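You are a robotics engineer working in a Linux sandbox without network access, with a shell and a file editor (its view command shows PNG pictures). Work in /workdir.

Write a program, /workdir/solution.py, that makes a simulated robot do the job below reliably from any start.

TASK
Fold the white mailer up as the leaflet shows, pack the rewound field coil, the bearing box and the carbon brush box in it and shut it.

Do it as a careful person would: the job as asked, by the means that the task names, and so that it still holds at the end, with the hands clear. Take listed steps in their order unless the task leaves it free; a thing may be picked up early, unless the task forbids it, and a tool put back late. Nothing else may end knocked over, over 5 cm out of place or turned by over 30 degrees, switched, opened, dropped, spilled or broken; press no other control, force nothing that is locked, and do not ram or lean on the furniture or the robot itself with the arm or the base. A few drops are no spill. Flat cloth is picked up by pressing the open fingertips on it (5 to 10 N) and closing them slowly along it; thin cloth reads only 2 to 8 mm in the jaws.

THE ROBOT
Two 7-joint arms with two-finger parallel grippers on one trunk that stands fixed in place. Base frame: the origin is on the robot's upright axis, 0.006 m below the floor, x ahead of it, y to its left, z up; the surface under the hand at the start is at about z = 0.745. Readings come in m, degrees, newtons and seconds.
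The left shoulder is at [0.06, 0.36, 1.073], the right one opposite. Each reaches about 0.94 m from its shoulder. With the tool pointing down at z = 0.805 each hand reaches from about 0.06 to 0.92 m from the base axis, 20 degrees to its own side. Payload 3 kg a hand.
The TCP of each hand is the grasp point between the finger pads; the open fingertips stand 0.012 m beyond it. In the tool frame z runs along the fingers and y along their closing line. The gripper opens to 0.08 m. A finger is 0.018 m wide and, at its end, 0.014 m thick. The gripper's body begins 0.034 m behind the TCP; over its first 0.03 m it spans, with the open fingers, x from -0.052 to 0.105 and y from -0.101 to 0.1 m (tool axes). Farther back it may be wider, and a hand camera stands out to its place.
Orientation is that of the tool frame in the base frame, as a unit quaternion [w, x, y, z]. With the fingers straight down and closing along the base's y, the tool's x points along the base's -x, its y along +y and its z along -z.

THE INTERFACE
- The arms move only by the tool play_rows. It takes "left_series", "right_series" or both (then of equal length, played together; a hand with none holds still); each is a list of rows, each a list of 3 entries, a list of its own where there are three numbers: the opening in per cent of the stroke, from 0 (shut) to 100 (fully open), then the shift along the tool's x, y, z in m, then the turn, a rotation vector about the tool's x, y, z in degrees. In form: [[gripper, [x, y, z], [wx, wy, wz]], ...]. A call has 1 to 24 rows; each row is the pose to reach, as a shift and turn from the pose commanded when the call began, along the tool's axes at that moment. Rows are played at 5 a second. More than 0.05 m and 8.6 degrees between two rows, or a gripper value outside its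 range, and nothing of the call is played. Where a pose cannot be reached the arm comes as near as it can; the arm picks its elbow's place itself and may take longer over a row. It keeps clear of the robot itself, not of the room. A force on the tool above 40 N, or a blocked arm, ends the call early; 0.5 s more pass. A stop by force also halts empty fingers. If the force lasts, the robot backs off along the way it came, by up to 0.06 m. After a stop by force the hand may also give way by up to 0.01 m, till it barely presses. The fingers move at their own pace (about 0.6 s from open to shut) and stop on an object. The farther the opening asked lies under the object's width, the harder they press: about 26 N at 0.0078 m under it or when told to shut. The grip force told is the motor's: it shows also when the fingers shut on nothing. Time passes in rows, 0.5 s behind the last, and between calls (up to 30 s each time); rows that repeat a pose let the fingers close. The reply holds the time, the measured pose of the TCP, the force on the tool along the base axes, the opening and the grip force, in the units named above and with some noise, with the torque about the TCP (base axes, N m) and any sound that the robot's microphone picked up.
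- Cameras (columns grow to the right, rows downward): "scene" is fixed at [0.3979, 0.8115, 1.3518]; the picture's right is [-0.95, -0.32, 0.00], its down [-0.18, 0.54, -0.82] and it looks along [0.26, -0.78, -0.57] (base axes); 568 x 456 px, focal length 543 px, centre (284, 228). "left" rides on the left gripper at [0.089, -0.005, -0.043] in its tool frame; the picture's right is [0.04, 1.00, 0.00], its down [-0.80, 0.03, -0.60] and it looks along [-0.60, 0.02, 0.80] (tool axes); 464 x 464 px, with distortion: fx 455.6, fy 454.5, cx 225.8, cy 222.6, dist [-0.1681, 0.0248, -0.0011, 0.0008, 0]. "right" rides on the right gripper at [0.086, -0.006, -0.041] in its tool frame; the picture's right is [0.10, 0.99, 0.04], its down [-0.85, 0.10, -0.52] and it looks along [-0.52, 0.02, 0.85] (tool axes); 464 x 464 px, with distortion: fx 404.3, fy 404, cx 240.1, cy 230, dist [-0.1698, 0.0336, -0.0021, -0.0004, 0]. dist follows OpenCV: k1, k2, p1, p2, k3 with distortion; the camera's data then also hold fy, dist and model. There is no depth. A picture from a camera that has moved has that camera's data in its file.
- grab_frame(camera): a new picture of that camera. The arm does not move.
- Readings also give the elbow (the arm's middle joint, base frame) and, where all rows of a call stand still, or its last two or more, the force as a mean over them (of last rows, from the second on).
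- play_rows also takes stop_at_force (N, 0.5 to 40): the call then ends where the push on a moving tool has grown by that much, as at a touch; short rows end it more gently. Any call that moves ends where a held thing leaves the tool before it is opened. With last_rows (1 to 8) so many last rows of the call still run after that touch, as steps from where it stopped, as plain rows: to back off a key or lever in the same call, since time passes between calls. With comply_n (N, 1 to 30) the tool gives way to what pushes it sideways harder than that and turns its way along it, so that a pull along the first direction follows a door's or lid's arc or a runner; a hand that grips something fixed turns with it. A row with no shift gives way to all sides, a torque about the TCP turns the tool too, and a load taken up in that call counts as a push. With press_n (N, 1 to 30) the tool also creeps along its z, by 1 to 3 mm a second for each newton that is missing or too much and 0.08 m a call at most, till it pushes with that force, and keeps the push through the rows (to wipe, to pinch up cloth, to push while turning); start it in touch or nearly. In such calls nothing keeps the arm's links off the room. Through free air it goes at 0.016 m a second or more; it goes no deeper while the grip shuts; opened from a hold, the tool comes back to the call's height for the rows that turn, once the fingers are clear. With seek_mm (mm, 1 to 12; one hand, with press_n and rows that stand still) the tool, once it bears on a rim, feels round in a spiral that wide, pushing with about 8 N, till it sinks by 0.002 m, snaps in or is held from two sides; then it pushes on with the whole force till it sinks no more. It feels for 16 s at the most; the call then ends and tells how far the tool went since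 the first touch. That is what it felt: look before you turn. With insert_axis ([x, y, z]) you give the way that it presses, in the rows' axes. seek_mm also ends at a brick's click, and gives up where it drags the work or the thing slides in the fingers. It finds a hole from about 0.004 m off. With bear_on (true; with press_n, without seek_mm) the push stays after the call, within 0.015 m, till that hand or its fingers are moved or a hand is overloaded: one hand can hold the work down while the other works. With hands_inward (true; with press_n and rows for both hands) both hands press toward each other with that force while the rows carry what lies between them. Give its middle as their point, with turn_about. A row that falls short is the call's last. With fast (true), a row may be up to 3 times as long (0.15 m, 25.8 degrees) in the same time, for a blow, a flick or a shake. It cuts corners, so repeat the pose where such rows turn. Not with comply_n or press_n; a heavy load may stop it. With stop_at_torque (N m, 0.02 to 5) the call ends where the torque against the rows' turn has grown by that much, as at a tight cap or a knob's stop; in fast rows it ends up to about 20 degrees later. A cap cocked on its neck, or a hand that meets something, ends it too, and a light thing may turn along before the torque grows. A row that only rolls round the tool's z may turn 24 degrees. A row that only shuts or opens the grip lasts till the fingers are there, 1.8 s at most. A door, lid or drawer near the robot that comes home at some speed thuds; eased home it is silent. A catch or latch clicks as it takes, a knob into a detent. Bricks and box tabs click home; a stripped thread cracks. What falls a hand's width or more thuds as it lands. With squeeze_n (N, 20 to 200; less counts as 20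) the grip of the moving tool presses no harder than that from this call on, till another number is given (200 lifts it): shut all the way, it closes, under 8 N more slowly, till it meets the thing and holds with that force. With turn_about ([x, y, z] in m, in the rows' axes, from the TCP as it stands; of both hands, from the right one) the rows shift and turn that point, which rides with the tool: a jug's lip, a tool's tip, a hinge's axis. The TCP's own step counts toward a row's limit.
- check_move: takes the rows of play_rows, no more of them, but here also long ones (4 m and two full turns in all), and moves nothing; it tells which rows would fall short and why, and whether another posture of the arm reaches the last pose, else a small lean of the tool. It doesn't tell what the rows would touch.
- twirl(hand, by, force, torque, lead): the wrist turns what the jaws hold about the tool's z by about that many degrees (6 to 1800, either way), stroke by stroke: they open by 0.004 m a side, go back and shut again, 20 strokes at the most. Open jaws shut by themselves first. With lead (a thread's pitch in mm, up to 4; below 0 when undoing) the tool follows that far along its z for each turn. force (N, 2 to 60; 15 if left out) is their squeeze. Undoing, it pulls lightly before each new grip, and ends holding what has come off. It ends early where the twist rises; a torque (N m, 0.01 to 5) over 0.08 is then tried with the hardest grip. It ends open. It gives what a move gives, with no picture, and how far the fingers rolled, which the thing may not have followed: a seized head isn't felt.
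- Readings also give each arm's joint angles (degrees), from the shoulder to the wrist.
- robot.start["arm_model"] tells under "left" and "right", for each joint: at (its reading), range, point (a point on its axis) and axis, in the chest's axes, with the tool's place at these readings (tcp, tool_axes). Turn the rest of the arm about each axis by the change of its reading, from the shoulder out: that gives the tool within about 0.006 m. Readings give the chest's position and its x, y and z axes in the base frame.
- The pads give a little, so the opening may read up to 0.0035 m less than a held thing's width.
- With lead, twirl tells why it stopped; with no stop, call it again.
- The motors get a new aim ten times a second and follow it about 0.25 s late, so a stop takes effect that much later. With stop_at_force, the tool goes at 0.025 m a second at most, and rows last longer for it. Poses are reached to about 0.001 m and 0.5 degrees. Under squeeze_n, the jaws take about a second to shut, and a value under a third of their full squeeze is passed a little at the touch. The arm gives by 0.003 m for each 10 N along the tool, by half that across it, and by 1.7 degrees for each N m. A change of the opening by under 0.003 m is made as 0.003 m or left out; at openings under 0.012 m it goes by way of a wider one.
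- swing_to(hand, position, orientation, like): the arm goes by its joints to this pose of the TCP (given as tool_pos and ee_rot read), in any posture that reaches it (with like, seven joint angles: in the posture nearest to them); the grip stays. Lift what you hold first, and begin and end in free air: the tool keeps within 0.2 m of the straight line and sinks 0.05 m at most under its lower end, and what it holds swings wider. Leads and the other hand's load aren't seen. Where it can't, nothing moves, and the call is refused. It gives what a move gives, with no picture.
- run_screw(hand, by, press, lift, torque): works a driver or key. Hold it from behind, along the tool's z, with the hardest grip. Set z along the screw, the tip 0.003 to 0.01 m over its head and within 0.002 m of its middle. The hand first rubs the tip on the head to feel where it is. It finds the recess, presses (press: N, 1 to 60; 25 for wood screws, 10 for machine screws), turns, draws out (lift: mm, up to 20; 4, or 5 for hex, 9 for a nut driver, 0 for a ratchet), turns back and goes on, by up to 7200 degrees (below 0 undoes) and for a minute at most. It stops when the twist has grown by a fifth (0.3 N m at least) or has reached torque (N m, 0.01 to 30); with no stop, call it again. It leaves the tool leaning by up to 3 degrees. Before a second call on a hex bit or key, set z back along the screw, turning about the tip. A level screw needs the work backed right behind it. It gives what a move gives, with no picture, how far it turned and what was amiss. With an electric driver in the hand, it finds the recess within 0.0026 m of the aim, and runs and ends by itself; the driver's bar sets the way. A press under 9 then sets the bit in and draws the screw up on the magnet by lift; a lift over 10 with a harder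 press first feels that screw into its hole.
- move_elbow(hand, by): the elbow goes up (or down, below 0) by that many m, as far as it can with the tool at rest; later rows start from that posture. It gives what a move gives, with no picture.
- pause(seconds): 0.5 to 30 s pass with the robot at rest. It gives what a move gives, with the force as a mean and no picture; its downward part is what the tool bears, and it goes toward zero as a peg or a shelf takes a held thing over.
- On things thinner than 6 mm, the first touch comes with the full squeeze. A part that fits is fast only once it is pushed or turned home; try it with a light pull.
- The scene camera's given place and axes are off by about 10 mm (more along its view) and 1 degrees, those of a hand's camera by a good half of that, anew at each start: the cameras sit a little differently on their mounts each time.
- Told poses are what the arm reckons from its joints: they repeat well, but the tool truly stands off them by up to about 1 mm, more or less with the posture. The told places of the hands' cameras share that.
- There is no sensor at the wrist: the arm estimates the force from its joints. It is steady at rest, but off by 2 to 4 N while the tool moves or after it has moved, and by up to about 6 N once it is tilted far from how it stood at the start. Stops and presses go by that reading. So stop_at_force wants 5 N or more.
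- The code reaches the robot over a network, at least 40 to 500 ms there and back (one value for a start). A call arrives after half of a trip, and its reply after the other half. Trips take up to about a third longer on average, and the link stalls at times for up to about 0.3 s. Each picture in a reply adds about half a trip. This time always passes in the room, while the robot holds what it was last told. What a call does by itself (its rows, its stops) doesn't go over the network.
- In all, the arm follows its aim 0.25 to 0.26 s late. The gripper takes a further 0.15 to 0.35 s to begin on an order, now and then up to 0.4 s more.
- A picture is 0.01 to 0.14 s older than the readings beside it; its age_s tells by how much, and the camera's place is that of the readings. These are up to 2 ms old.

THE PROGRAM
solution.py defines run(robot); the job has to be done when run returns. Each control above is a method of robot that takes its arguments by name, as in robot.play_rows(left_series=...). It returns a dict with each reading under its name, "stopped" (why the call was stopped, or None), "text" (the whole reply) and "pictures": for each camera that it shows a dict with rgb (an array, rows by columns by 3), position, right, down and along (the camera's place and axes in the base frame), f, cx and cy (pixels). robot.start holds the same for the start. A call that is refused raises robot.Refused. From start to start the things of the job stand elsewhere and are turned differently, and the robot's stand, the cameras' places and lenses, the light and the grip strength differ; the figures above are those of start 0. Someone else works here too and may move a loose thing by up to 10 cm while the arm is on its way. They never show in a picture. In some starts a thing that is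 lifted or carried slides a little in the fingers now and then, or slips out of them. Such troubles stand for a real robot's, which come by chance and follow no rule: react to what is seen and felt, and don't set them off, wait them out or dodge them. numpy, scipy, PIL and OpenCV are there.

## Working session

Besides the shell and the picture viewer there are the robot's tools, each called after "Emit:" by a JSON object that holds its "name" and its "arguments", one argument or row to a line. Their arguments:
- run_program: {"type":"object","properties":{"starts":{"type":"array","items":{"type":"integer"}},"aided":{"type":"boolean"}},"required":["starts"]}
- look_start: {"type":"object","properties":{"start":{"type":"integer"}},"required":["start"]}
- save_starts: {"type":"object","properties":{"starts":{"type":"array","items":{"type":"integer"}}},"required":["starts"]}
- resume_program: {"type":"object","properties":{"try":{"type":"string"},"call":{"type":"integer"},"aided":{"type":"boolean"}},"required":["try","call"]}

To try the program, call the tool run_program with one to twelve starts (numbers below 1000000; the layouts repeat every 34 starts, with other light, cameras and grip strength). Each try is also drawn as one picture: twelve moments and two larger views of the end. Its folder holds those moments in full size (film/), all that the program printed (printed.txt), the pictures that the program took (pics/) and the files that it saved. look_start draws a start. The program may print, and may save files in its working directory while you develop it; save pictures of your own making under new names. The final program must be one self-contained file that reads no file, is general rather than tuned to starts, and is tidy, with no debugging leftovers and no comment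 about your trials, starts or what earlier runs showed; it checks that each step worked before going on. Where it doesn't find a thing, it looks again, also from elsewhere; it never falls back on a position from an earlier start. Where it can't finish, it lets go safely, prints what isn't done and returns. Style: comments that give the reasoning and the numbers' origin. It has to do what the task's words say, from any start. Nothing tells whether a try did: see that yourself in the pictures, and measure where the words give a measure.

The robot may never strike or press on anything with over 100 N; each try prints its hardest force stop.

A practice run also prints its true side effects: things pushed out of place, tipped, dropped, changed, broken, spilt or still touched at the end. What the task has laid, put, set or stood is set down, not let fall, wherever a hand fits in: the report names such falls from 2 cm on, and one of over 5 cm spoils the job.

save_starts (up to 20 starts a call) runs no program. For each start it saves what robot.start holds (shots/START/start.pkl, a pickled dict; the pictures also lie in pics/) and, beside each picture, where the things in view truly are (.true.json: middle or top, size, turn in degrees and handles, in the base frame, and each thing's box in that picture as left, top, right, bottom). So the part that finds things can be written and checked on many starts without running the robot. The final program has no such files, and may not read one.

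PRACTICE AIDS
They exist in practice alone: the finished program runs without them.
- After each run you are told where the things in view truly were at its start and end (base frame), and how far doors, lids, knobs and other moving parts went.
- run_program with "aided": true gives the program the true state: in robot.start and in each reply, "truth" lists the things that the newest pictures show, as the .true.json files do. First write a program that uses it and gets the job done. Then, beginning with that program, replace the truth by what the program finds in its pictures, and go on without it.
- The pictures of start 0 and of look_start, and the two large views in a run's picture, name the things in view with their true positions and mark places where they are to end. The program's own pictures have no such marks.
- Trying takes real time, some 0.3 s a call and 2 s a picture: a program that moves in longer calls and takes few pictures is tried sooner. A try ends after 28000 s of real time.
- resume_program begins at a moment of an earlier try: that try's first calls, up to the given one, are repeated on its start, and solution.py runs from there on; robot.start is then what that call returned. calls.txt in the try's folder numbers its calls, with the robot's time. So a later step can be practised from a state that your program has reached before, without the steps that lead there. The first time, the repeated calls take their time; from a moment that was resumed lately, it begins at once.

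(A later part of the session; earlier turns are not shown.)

View /workdir/tmp/a.png

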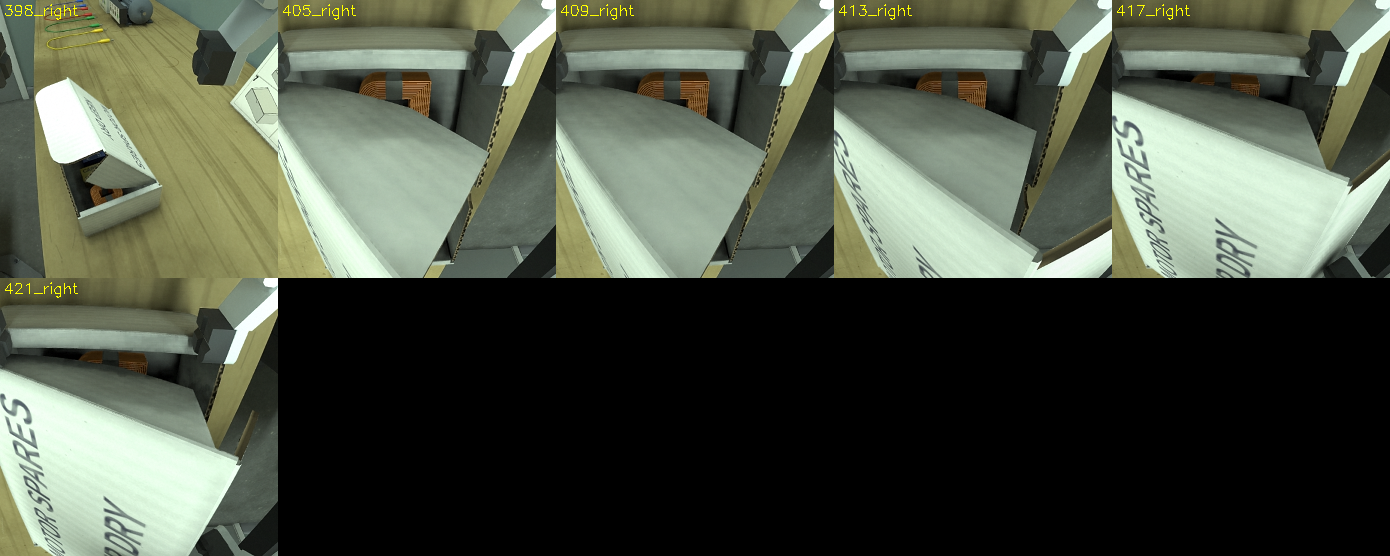

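```bash
cd /workdir && wc -l src/*.py && cat build full res
```

```text
  197 src/1_base.py
  178 src/2_arms.py
  334 src/3_sight.py
  113 src/4_move.py
  392 src/5_fold.py
  176 src/6_job.py
 1390 total
#!/bin/bash
cat /workdir/src/[0-9]_*.py > /workdir/dev/core.py
#!/bin/bash
cat > /workdir/solution.py <<F
import sys; sys.path.insert(0,'/workdir/dev')
import core, aid
def run(robot):
    aid.S.cheat=${1:-True}
    aid.guarded(lambda:core.run(robot))
F
/workdir/build
#!/bin/bash
# ./res folder call firststep laststep   (0 find,1-3 clear,4 square,5 front,6 back,7-8 ears,9 crease,10 lock1,11 lock2,12-14 pack,15 watch,16 shut)
cat > /workdir/solution.py <<F
import sys; sys.path.insert(0,'/workdir/dev')
import core, aid
def run(robot):
    j=aid.resume(robot,'$1',$2)
    aid.guarded(lambda:all(j.carry_out(*s) for s in list(j.steps())[$3:$4+1]))
F
/workdir/build
```

```bash
cd /workdir && cat src/6_job.py
```

```text
# ---------------------------------------------------------------- the job

ATTEMPTS = 4


class Job:
    """Each step looks before it acts and raises Setback if it fails, so that it can be begun again."""

    def __init__(self, robot):
        self.arms = Arms(robot)
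        self.eyes = Eyes(self.arms)
        self.attempt = 0
        self.room = self.inland = None   # maps: how far it is to other people's things and to the bench's edge
        self.brink = self.goal = None    # where the mailer lies for its first fold and for the others

    def mailer(self):
        return inverse(self.eyes.bench) @ self.eyes.mailer

    def mailer_near(self, place, x, y, degrees):
        off = inverse(place) @ self.mailer()
        return abs(off[0, 3]) < x and abs(off[1, 3]) < y and abs(turn_vector(off[:3, :3])[2]) < degrees

    def take_stock(self):
        eyes = self.eyes
        views = eyes.survey(250 + 50 * self.attempt)
        eyes.find_blank(views)
        eyes.calibrate(views)
        eyes.bench = shifted(eyes.bench, z=feel_bench(self.arms, eyes.bare_wood(views)[0]))
        eyes.calibrate(views)
        bare, edge = eyes.bare_wood(views)
        self.inland = apply(inverse(edge), BENCH_MAP)[..., 1]
        points = BENCH_MAP + (0, 0, GOODS_TOP)
        colours = eyes.colours(views, points)
        eyes.places = {name: spot(name, points, colours, eyes.wood) for name in GOODS}
        ours = np.zeros(bare.shape, np.uint8)
        for *_, outline in PANELS.values():
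            corners = apply(self.mailer(), np.pad(outline, ((0, 0), (0, 1))))
            cv2.fillConvexPoly(ours, np.int32((corners - BENCH_MAP[0, 0])[:, :2] / 2), 1)
        for places in eyes.places.values():
            for place in places[:1]:
                ours[np.linalg.norm(BENCH_MAP[..., :2] - place[:2], axis=-1) < 45] = 1
        self.room = distance_to(~bare & (distance_to(ours > 0) > 25) & (self.inland > 25))
        # First the front wall (124 from the middle) is to overhang by 30.  Then all lies on the
        # bench again, as near to the middle of the arms' reach as the edge allows.
        self.brink = edge @ pose((50, 94, 0))
        self.goal = flat_pose(0, edge[1, 3] + np.interp(edge[1, 3], (290, 400, 460), (160, 130, 105)), 3)

    def in_the_way(self, points):
        """How deep these points lie in the space that the blank and the hands will sweep."""
        start, end = (apply(T, BLANK_MIDDLE) for T in (self.mailer(), self.brink))
        x, y, _ = np.moveaxis(abs(apply(inverse(self.goal), points)), -1, 0)
        return np.max([300 - np.linalg.norm(points - middle, axis=-1) for middle in np.linspace(start, end, 5)]
                      + [np.minimum(410 - x, 170 - y), 335 - x], axis=0)

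    def clear_away(self, name):
        """If the thing is in the way, put it on the nearest free spot that the same hand reaches."""
        places = self.eyes.places
        place = self.eyes.find(name)
        if self.in_the_way(np.array([*place[:2], 0])) < 5:
            return
        side = nearer_hand(place[0])
        shortfalls = [self.in_the_way(BENCH_MAP) + 5, (120 - self.room) / 2, 2 * (55 - self.inland),
                      stretch(side, BENCH_MAP[..., 0], BENCH_MAP[..., 1]) - 750, -side * BENCH_MAP[..., 0]]
        shortfalls += [90 - np.linalg.norm(BENCH_MAP[..., :2] - other[:2], axis=-1)
                       for key in GOODS if key != name for other in places[key][:1]]
        x, y, _ = best_point(np.linalg.norm(BENCH_MAP[..., :2] - place[:2], axis=-1) + 30 * np.maximum(shortfalls, 0).sum(0))
        pick_up(self.arms, name, place, self.attempt == 2)
        places[name].insert(0, np.array([x, y]))
        park(self.arms, side, name, x, y)

    def square_blank(self):
        eyes = self.eyes
        for _ in range(4):
            eyes.find_blank(eyes.views_from(eyes.bench, [pose((250, 380, 500), tool(55, 0, -7))]))
            if self.mailer_near(self.brink, 20, 10, 4):
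                eyes.calibrate(eyes.views_from(eyes.mailer, [pose((120, -110, 330), tool(115, 10, -8)),
                                                             pose((240, -70, 350), tool(60, 0, -8)),
                                                             pose((170, 60, 330), tool(5))]))
                return eyes.watch()
            slide_blank(self.arms, self.mailer(), self.brink)
        raise Setback("the blank does not follow the fingers")

    def fold(self, action, expected):
        """Make a fold and see that it stays.  Free creases come to rest within 20 degrees of the
        `expected` angles, and locked ones within 8."""
        hidden = {name: angle for name, angle in expected.items() if angle == HIDDEN}

        def stays(*guesses):
            self.eyes.watch(expected, *guesses)
            return all(self.eyes.angles[name] > angle - (8 if angle == UPRIGHT else 20)
                       for name, angle in expected.items() if name not in hidden)

        undone = {name: 0 if name in hidden else self.eyes.angles[name] for name in expected}
        if not (self.attempt and stays(undone)):
            action()
            if not stays():
                raise Setback("it did not stay folded")
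        self.eyes.angles |= hidden

    def front(self):
        if not self.mailer_near(self.brink, 40, 14, 6):
            self.square_blank()
        fold_front(self.arms)

    def back(self):
        fold_back(self.arms, self.eyes.bench @ self.goal)
        self.eyes.mailer = self.arms.frame

    def in_place(self, action, *arguments):
        """Before the action, fetch the mailer back by its front wall if it has been shoved off."""
        arms, eyes = self.arms, self.eyes
        if not self.mailer_near(self.goal, 40, 25, 10):
            grip = pinch_front_wall(arms, LEFT, min(eyes.angles["front"], UPRIGHT))
            arms.frame = eyes.mailer = eyes.bench @ self.goal
            arms.move(LEFT, grip, step=10)
            arms.let_go()
            eyes.watch()
        action(arms, eyes.angles, *arguments)

    def first_side(self, arms, angles):
        if angles["front"] < 63:   # a crease stays anywhere within 13 degrees; this is too low to be caught
            push_front_in(arms)
            self.eyes.watch()
        lock_first_side(arms, self.eyes.angles)

    def put_in(self, name, end):
        place = self.eyes.find(name)
        if (abs(apply(inverse(self.mailer()), (*place[:2], 0))[:2]) < (90, 60)).all():
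            return   # it has slipped out of the fingers over the mailer
        side = pick_up(self.arms, name, place, self.attempt == 2)
        self.eyes.places[name] += [(place[:2] + self.mailer()[:2, 3]) / 2, self.mailer()[:2, 3]]
        self.arms.frame = self.eyes.mailer
        pack(self.arms, side, name, end)

    def steps(self):
        """In the leaflet's order.  The angles are those at which the creases come to rest."""
        def locked(side):
            inside = [(name, side) for name in ("top", "inner", "front ear", "back ear")]
            return dict.fromkeys(["front", "back", ("outer", side)], UPRIGHT) | dict.fromkeys(inside, HIDDEN)

        def fold(expected, *action):
            return partial(self.fold, partial(self.in_place, *action), expected)

        yield "finding the blank", self.take_stock
        for name in GOODS:
            yield f"making room where the {name} lies", partial(self.clear_away, name)
        yield "laying the blank square", self.square_blank
        yield "folding the front wall up", partial(self.fold, self.front, {"front": 67})
        yield "folding the back wall up", partial(self.fold, self.back, {"back": 61})
        for side in (RIGHT, LEFT):
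            yield f"folding the {NAME[side]} ears in", fold({("front ear", side): 70, ("back ear", side): 70}, fold_ears, side)
        yield "creasing the right wall", fold({("outer", RIGHT): 45, "front": 68}, crease_first_side)
        yield "locking the right wall", fold(locked(RIGHT), self.first_side)
        yield "locking the left wall", fold(locked(LEFT), lock_second_side)
        for name, end in zip(GOODS, (RIGHT, LEFT, 0)):
            yield f"packing the {name}", partial(self.put_in, name, end)
        yield "finding the packed mailer", self.eyes.watch
        yield "shutting the lid", fold({"lid": UPRIGHT, "tuck": HIDDEN, ("wing", LEFT): HIDDEN, ("wing", RIGHT): HIDDEN}, shut_lid)

    def carry_out(self, what, step):
        for self.attempt in range(ATTEMPTS):
            try:
                step()
                return True
            except Setback as setback:
                print(f"While {what}: {setback}")
                self.arms.let_go()
        return False


def run(robot):
    job = Job(robot)
    steps = list(job.steps())
    while steps and job.carry_out(*steps[0]):
        steps.pop(0)
    print("Not done: " + ", ".join(what for what, _ in steps) if steps else "The mailer is folded, packed and shut.")
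```

```bash
cd /workdir && cat src/5_fold.py
```

```text
# ---------------------------------------------------------------- folding (all in the mailer frame)
#
# A crease keeps about 0.6 of the angle to which it was bent, less 9 degrees, so each one is bent
# well past where it is to stay.  The mailer weighs next to nothing: one hand holds it while the
# other folds.  Poses are written for the right hand and mirrored for the left.

UPRIGHT = 89   # a side wall only rolls in between a front and a back wall that stand at 84 to 91 degrees
ON_SIDE_WALL = (200, 0, tool(0, 20), 18)   # where, how and how hard a hand holds the open blank


def press_down(arms, side, x, y, R, newtons, over=None):
    """Hold the card on the bench with the open fingertips."""
    on_card = mirrored(resting((x, y, CARD), R, corners=tip_corners(OPEN)), side)
    arms.move(side, [shifted(on_card, z=70), shifted(on_card, z=6)], OPEN, over=over)
    arms.move(side, shifted(on_card, z=-newtons / STIFFNESS), step=2.5)


def check_grip(arms, side, least, most, what):
    if not least < arms.opening(side) < most:
        raise Setback(f"the {NAME[side]} hand does not hold {what}")


def on_front_wall(side, angle, inward):
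    """The grip near the front wall's end; leaning `inward`, it leaves room for the other hand."""
    grip = at((np.interp(inward, (0, 30), (55, 64)), -61.5, 53.5), tool(0, inward), (0, 0, 0))
    return about(FRONT_CREASE, "x", 90 - angle) @ mirrored(grip, side)


def pinch_front_wall(arms, side, angle=UPRIGHT, inward=0):
    """Take the front wall as a handle.  Returns the hand's pose."""
    grip = on_front_wall(side, angle, inward)
    arms.move(side, [shifted(grip, z=70), shifted(grip, z=24)], 70, over=ABOVE_ALL)
    arms.move(side, grip, step=6)
    arms.jaws(side, 0)
    check_grip(arms, side, 1.5, 5, "the front wall")
    return grip


def outside_front(side, angle):
    """A fingertip on the front wall's outer face.  With more than 15 degrees of lean, the hand would
    come down on the robot's own stand; so the wall's edge at first rides on the side of the fingers."""
    R = tool(80, *(np.interp(angle, (75, 135), ends) for ends in ((0, 5), (15, 0))))
    wall = panel_frames({"front": angle})["front"]
    place = apply(wall, (60, np.interp(angle, (0, 45), (-117.5, -111.5)), 0))
    return mirrored(poking(place, R, -wall[:3, 2]), side)


def push_front_in(arms):
    press_down(arms, LEFT, *ON_SIDE_WALL, ABOVE_ALL)
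    arms.move(RIGHT, [outside_front(RIGHT, a) for a in (40, 60, 80, 60)], 0, over=ABOVE_ALL, step=8)


def fold_front(arms):
    """The front wall hangs over the bench's edge.  A fingertip gets under it and bends it over to
    139 degrees, where its ears meet the side walls."""
    on_wall = partial(outside_front, LEFT)
    holder = tool(90, 0, -45)
    below = shifted(on_wall(0), z=-15)
    arms.move_both({LEFT: shifted(below, y=-20, z=120), RIGHT: at((45, 25, 100), holder)}, {LEFT: 0, RIGHT: OPEN}, step=30)
    press_down(arms, RIGHT, 45, 25, holder, 22)
    arms.move(LEFT, shifted(below, y=-20, z=30), hold=1)
    if arms.move(LEFT, [shifted(below, y=-20), shifted(below, y=-7)], step=5, stop_at_force=8):
        raise Setback("there is no room under the front wall")
    arms.move(LEFT, [shifted(below, y=-1), on_wall(0)], step=4)
    arms.move(LEFT, [on_wall(a) for a in np.linspace(0, 139, 18)], step=10, hold=1)
    arms.move(LEFT, [on_wall(a) for a in np.linspace(139, 45, 9)] + [shifted(on_wall(45), y=-10, z=60)])
    arms.nudge(RIGHT, z=70)


def wing_grip(angle, tilt=0, width=0, inset=0, slant=0):
    """The right hand round the flat right wing, with the back wall at `angle` and the floor tipped
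    up by `tilt`.  The finger behind the wing touches it."""
    flat = at((125, 199.5 - inset, 1.5), tool(180, 55, slant - 90), (0, width / 2, 0))
    return about(FRONT_CREASE, "x", tilt) @ panel_frames({"back": angle})["back"] @ flat


def fold_back(arms, place):
    """Lift the blank by its front wall, take the right lid wing from the side and swing lid and
    back wall over together: the back wall's crease has the longest lever, so only it gives.
    On the way the blank is brought back from the bench's edge, to `place` (base frame)."""
    under = wing_grip(20, width=OPEN, slant=28)   # slanted to keep the hand's body off the bench
    arms.move(RIGHT, shifted(under, x=90, z=80), OPEN, over=200)
    handle = pinch_front_wall(arms, LEFT)
    # Far out, the right wrist only gets behind the wing if that is turned toward it.
    far = np.interp(place[0, 3], (470, 540), (0, 1))
    arms.frame = place @ flat_pose(50 * far, 0, -17 * far)
    arms.move(LEFT, pose((0, 0, 65), turn("y", -17)) @ handle, step=10)
    arms.move(RIGHT, [shifted(under, x=60), under])
    check_grip(arms, LEFT, 1.5, 5, "the front wall")
    arms.move_both({LEFT: handle, RIGHT: wing_grip(4, 23, OPEN)}, step=10)
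    # The jaws lag two rows behind the arm, so they are told each opening that much earlier.
    arms.move(RIGHT, [wing_grip(4, 23, w) for w in (70, 55, 40, 25, 10, 3, 3)], [60, 45, 30, 15, 5, 0, 0], hold=2)
    check_grip(arms, RIGHT, 1.5, 5, "the lid wing")
    arms.move(RIGHT, [wing_grip(a, np.interp(a, (4, 50), (23, 0))) for a in np.linspace(4, 90, 14)])
    arms.frame = place
    arms.move_both({LEFT: handle, RIGHT: wing_grip(90)}, step=8)
    # The upright lid holds the blank down while the left hand moves out of its way.
    arms.move(RIGHT, wing_grip(90, inset=4), step=2)
    arms.move(LEFT, None, 50)
    arms.move(LEFT, [shifted(handle, z=40), shifted(handle, x=-150, z=40)], OPEN)
    press_down(arms, LEFT, *ON_SIDE_WALL)
    arms.move(RIGHT, [wing_grip(a, inset=2) for a in np.linspace(90, 137, 9)], hold=2)
    arms.move(RIGHT, [wing_grip(a, inset=2) for a in np.linspace(135, 64, 11)])
    arms.jaws(RIGHT, 60)
    arms.move(RIGHT, arms.here(RIGHT) @ pose((0, 0, -60)))


def fold_ear(arms, side, wall, wall_angle, over):
    """Push an ear round to 140 degrees with the shut fingers; it springs back to about 70."""
    end = 1 if wall == "back" else -1
    corners = np.vstack([tip_corners(0), tip_corners(0) - (0, 0, 10)]) - (0, 0, TIP)

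    def on_ear(angle, gap=0):
        # These leans keep the hand's body clear of the bench, the lid and its wing.
        if wall == "back":
            R = tool(np.interp(angle, (0, 112), (152, 230)), 50, np.interp(angle, (0, 40, 112), (-5, 0, 21)))
        else:
            R = tool(np.interp(angle, (0, 112), (160, 130)), np.interp(angle, (60, 140), (40, 25)), -5)
        name = (wall + " ear", RIGHT)
        ear = panel_frames({wall: wall_angle + 3 * cos_sin(angle)[1], name: angle})[name]
        out = -ear[:3, 2]
        return mirrored(at(apply(ear, (133, end * 96.5, 0)) + out * (gap - (corners @ R.T @ out).min()), R), side)

    start = on_ear(0, 8)
    way_in = [(70, 18, 50), (45, 18, 10), (5, 14, 2)] if wall == "back" else [(5, -18, 55), (5, -14, 2)]
    arms.move(side, [shifted(start, side * x, y, z) for x, y, z in way_in] + [start], 0, over=over)
    arms.move(side, [on_ear(a) for a in np.linspace(0, 140, 14)], hold=1)
    arms.move(side, [on_ear(a) for a in np.linspace(140, 60, 7)] + [shifted(on_ear(60), x=side * 50, z=50)])


def fold_ears(arms, angles, side):
    press_down(arms, -side, *ON_SIDE_WALL, ABOVE_ALL)
    over = ABOVE_ALL
    for wall in ("back", "front"):
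        if angles[wall + " ear", side] < 55:
            fold_ear(arms, side, wall, angles[wall], over)
            over = None


def astride(side, x, z, inward, width):
    """Jaws across the side wall, camera to the robot: the inner fingertip is at (x, z)."""
    return mirrored(at((x, 0, z), tool(90, inward, 8), (0, width / 2 + 7, TIP)), side)


# Places (x, z, lean) of the fingertip that pushes a side wall from 45 degrees to upright.
STANDING_UP = [(170, 76, 35), (140, 90, 28), (115, 95, 18), (97, 95, 14)]


def under_side(side, out=0, up=0):
    return mirrored(at((205 + out, 0, 31 + up), tool(180, 65)), side)


def get_under_side(arms, side, handle, over=None):
    """The other hand lifts the mailer by `handle`, so that this one gets under the flat side wall."""
    arms.move(side, [under_side(side, 60, 70), under_side(side, 55, 5)], 0, over=over)
    arms.move(-side, pose((0, 0, 45), turn("y", -10 * side)) @ handle, step=10)
    arms.move(side, under_side(side))
    arms.move(-side, handle, step=10)
    check_grip(arms, -side, 1.5, 5, "the front wall")


def behind_side(side, angle, width=OPEN):
    """The outer finger is on the side wall's lower half, and the inner one above its bent upper half."""
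    place = apply(panel_frames({("outer", RIGHT): angle})["outer", RIGHT], (146, 0, 0))
    return mirrored(at(place, tool(90, np.interp(angle, (37, 90), (50, 35)), 8), (0, -width / 2, TIP)), side)


def raise_side(arms, angles, side):
    if angles["top", side] + angles["inner", side] > 35:   # it has been rolled over and has sprung back
        way_in = [shifted(behind_side(side, 37), x=side * 70, z=z) for z in (60, 0)]
        arms.move(side, way_in + [behind_side(side, a) for a in np.linspace(37, 90, 7)], OPEN, step=10)
    else:
        half_up = mirrored(at((192, 0, 55), tool(150, 50)), side)
        arms.move(side, [under_side(side), half_up] + [astride(side, *place, 0) for place in STANDING_UP], step=10)


def squeezing(side, width):
    """The outer pad's upper edge lies on the side wall.  Leaning 20 degrees, the inner finger lifts
    the tabs a little as it closes; level, they would jam on the floor short of their slots."""
    x, lean = (np.interp(width, (38, 46), ends) for ends in ((99.5, 103), (-20, -8)))
    return mirrored(at((x, 0, 44), tool(90, lean, 8), (0, -width / 2, TIP - 17)), side)


def roll_over(arms, side):
    """From the upright side wall on: the inner finger rolls its upper half over the ears and down."""
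    over = [astride(side, *place, 46) for place in ((80, 101, 5), (62, 92, 0), (52, 73, 0), (52, 50, 0))]
    if arms.opening(side) > 46:
        arms.move(side, [behind_side(side, 90, w) for w in (70, 58, 46)], [58, 46, 46])
        over = over[-1:]
    else:
        arms.move(side, [astride(side, 95, 97, 10, w) for w in (5, 15, 30, 46)], [15, 30, 46, 46])
    if arms.move(side, over + [squeezing(side, 46)], step=5, stop_at_force=20):
        raise Setback(f"the {NAME[side]} side wall does not go over its ears")


def press_tabs_home(arms, side):
    """The jaws bring the tabs over their slots and push them in, till they click.  With the jaws
    off again, the palm comes down on the wall's narrow top and seats them fully."""
    arms.clicked = False
    for widths in ([38, 32, 27], [23, 19, 16]):
        arms.move(side, [squeezing(side, w) for w in widths], widths, hold=2)
    for width in (7, 4, 8, 0):   # the doubled wall is 9.5 thick
        arms.move(side, mirrored(at((95, 2, 26), tool(90, 0, 8)), side), step=4)
        arms.jaws(side, 16)
        arms.jaws(side, width)
        check_grip(arms, side, 8, 20, "its side wall")
        arms.bear_down(side, 31)
        arms.nudge(side, z=5, width=15, hold=2)
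        arms.bear_down(side, 31)
        if arms.clicked:
            break
    arms.jaws(side, 46)
    arms.nudge(side, z=70)


def crease_first_side(arms, angles):
    """Bend the right side wall up once, so that it stays off the bench when both hands have let go.
    Folding the ears has pushed the front wall out by some 10 degrees; that is put right too."""
    get_under_side(arms, RIGHT, pinch_front_wall(arms, LEFT, angles["front"] + 8), ABOVE_ALL)
    raise_side(arms, angles, RIGHT)
    arms.move(LEFT, [on_front_wall(LEFT, a, 0) for a in (76, UPRIGHT, UPRIGHT, 80, 71)], step=8)
    arms.move(RIGHT, [astride(RIGHT, *place, 0) for place in STANDING_UP[::-1] + [(200, 62, 35), (250, 90, 35)]], step=12)
    # Card may cling to a pad, so a fingertip on the wall's edge keeps it down while the jaws come off.
    on_edge = about(FRONT_CREASE, "x", 90 - 71) @ poking((70, -68.5, 64), tool(180, 50), (0, 0, 1))
    arms.move(RIGHT, shifted(on_edge, y=-4, z=12), over=160)
    arms.move(RIGHT, shifted(on_edge, y=1, z=-3), step=3)
    arms.jaws(LEFT, 40)
    arms.move(LEFT, arms.here(LEFT) @ pose((0, 0, -60)))


def lock_first_side(arms, angles):
    """The right wall only rolls over ears that are down.  So the left hand lays its nearly level
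    fingers on the highest corners of the two left ears and closes them, which draws front and back
    wall upright and holds the mailer.  A wall that lags has the higher corner and so the better grip."""
    def corner(wall, angle):
        ear = panel_frames({wall: angle, (wall + " ear", RIGHT): angles[wall + " ear", LEFT]})[wall + " ear", RIGHT]
        return apply(ear, (126.5, 120 if wall == "back" else -120, CARD / 2))

    def span(front, back):
        """The opening that has each corner under the middle of a finger, 8 mm outside its pad."""
        return min(corner("back", back)[1] - corner("front", front)[1] - 16, OPEN)

    def on_ears(front, back, z=0, roll=0):
        _, y, top = corner("back", back)
        _, apart, drop = corner("front", front) - (0, y, top)
        R = tool(180, 82, np.degrees(drop / apart) - roll)
        return mirrored(at((108, y, top + z), R, (-9, span(front, back) / 2 + 8, 0)), LEFT)

    def fetch(start, end):
        """At first the corners are too far apart.  So the hand, rolled a little, fetches the back one."""
        rolled = [on_ears(front, a, z - 1, 3.5) for a in np.linspace(start, end, 5)]
        arms.move(LEFT, rolled + [on_ears(front, end, z)], step=4, hold=2)
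        return end

    front, back = angles["front"], angles["back"]
    above = on_ears(front, back, 7, 3.5)
    arms.move_both({LEFT: [shifted(above, x=-90, z=60), shifted(above, x=-40, z=16), above],
                    RIGHT: [under_side(RIGHT, 60, 70), under_side(RIGHT, 40)]},
                   {LEFT: OPEN, RIGHT: 0}, over=ABOVE_ALL, hold=2)
    press = arms.force(LEFT)[2] + 14   # tilted this far, the hand reads a force even in free air
    z = 8 + arms.bear_down(LEFT, press)
    back = fetch(back, 72)
    z += arms.bear_down(LEFT, press, 2)
    raise_side(arms, angles, RIGHT)   # any later, its own ears would pin it down
    back = fetch(back, next((a for a in range(back, UPRIGHT) if span(front, a) < OPEN), UPRIGHT))
    for steps_left in range(8, 0, -1):   # small steps, for the jaws do not keep time with the arm
        z += arms.bear_down(LEFT, press, 1)
        front, back = (angle + (UPRIGHT - angle) / steps_left for angle in (front, back))
        arms.move(LEFT, [arms.here(LEFT), on_ears(front, back, z)], span(front, back), step=1, hold=2)
    roll_over(arms, RIGHT)
    press_tabs_home(arms, RIGHT)
    arms.move(LEFT, [shifted(arms.here(LEFT), z=35), shifted(arms.here(LEFT), x=-90, z=55)])


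def lock_second_side(arms, angles):
    """Front and back wall now stand by themselves, and their ears lie on the flat left wall.  The
    open jaws go in between the ears and spread, which bends both to 160 degrees: they stay near 90."""
    def between_ears(x, z=42):
        return mirrored(at((x, 0, z), tool(180, 60)), LEFT)

    handle = pinch_front_wall(arms, RIGHT, inward=30)
    over = ABOVE_ALL
    if angles["outer", LEFT] < 20:
        arms.move(LEFT, [between_ears(190, 120), between_ears(155)], 50, over=over)
        arms.move(LEFT, between_ears(62), step=10)
        arms.move(LEFT, [between_ears(62)] * 3, [60, 68, 73], hold=3)
        arms.move(LEFT, None, 50, hold=1)
        arms.move(LEFT, between_ears(155), step=12)
        over = None
    get_under_side(arms, LEFT, handle, over)
    raise_side(arms, angles, LEFT)
    roll_over(arms, LEFT)
    arms.jaws(RIGHT, 50)   # the left hand is about to lean into this one's place
    arms.move(RIGHT, handle @ pose((0, 0, -130)))
    press_tabs_home(arms, LEFT)


def front_fingertip(R, width):
    """Inner and outer edge of that fingertip which is nearer to the robot."""
    return np.array([[0, -np.sign(R[1, 1]) * y, TIP] for y in (width / 2, width / 2 + 14)])


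def fold_wing(arms, side):
    """With the lid upright, one finger goes round the wing's crease and the other stays behind the
    lid; then the jaws squeeze the wing flat on the lid, which also makes a firm hold of the lid."""
    R = tool(180, 80)

    def on_wing(angle, gap=0):
        wing = panel_frames({"back": 90, ("wing", RIGHT): angle})["wing", RIGHT]
        out = -wing[:3, 2]
        place = apply(wing, (121, 197, 0)) + out * (gap + 1.5 * abs(out[0]))
        return mirrored(poking(place, R, out, front_fingertip(R, 50)), side)

    start = on_wing(0, 12)
    arms.move(side, [shifted(start, x=side * 90, z=60), shifted(start, x=side * 50), start], 50, over=ABOVE_ALL)
    arms.move(side, [on_wing(a) for a in np.linspace(0, 155, 17)])
    shutting = [mirrored(at((56, y, 137), R), side) for y in (68, 64, 62, 61, 60)]
    arms.move(side, shutting, [35, 25, 15, 5, 0], hold=2)
    check_grip(arms, side, 4.5, 12, "the lid and its wing")


def let_wing_go(arms, side):
    arms.nudge(side, y=-12, width=50, hold=2)
    arms.nudge(side, x=side * 40, y=-2, step=8)
    arms.nudge(side, x=side * 80, z=20)


def fold_wings(arms, angles):
    """Ends with the right hand holding the upright lid."""
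    for side in SIDES[int(angles["wing", LEFT] > 80):]:
        # The other hand steadies the lid by its flap and presses the box on the bench through it.
        flap = mirrored(at((30, 61.5, 212), tool(0, 10)), -side)
        arms.move(-side, [shifted(flap, z=50), flap], 70, over=ABOVE_ALL)
        arms.jaws(-side, 0)
        check_grip(arms, -side, 1.5, 5, "the tuck flap")
        arms.nudge(-side, z=-3)
        fold_wing(arms, side)
        if side == LEFT:
            let_wing_go(arms, LEFT)
            arms.jaws(RIGHT, 50)
            arms.move(RIGHT, [shifted(flap, z=50), shifted(flap, x=180, z=70)], step=30)


def on_tuck(lid, angle, gap=0):
    """The left hand's front finger on the tuck flap.  At 108 degrees the jaws, 38 apart, clasp the
    corner: that finger lies on the flap and the other one behind the lid."""
    R = tool(0, 10, lid + np.interp(angle, (0, 108), (-20, -30)))
    tuck = panel_frames({"back": 90, "lid": lid, "tuck": angle})["tuck"]
    out = -tuck[:3, 2]
    place = apply(tuck, (0, 244 + np.interp(angle, (50, 108), (44, 37)), 0)) + out * gap
    return mirrored(resting(place, R, out, front_fingertip(R, 38)), LEFT)


def clasp_flap(arms, path):
    """Bend the flap through the (lid, flap) angles in `path`.  Its tip passes inside the front wall
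    from 104 degrees on; closing the jaws on the corner by another 5 mm gives about 113."""
    arms.jaws(LEFT, 38)
    arms.move(LEFT, on_tuck(*path[0], 15), over=265)
    arms.move(LEFT, [on_tuck(*angles) for angles in path], step=8)
    arms.jaws(LEFT, 33)


def shut_lid(arms, angles):
    """Fold both wings and the tuck flap, and swing the lid down with the flap held in."""
    def on_lid(angle, ahead, width):
        place = apply(panel_frames({"back": 90, "lid": angle})["lid"], (0, 217, -1.5))
        return mirrored(at(place, tool(0, 10, ahead), (0, -width / 2, TIP)), LEFT)

    def swing_down(start):
        arms.move(LEFT, [on_tuck(a, 108) for a in range(start, 73, 4)])
        # Now the flap is 16 mm in.  The front finger makes way and the other one stays on the lid.
        arms.move(LEFT, [on_lid(72, 30, 46), on_lid(73, 20, 60), on_lid(74, 15, 60)], 60)

    lid = angles["lid"]
    if lid < 15 and angles["tuck"] < 25:
        fold_wings(arms, angles)
        clasp_flap(arms, np.linspace((0, 0), (0, 108), 16))
        let_wing_go(arms, RIGHT)
        swing_down(0)
    elif lid < 66:
        # All is creased, but the lid has sprung up again.  The other hand leans on the side wall.
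        on_wall = poking((96, 0, 66.5), tool(180, 75), (0, 0, 1))
        arms.move(RIGHT, [shifted(on_wall, x=60, z=40), shifted(on_wall, z=8)], OPEN, over=ABOVE_ALL)
        arms.move(RIGHT, shifted(on_wall, z=-9), step=3)
        clasp_flap(arms, [(np.interp(a, (55, 85), (lid, 52)), a) for a in np.linspace(30, 108, 13)])
        swing_down(52)
    else:
        arms.move(LEFT, shifted(on_lid(66, 10, 60), z=15), 60, over=ABOVE_ALL)
    arms.move(LEFT, [on_lid(a, 10, 60) for a in (78, 82, 86, 89, 92)], step=3, hold=2)
    arms.nudge(LEFT, z=60)
```

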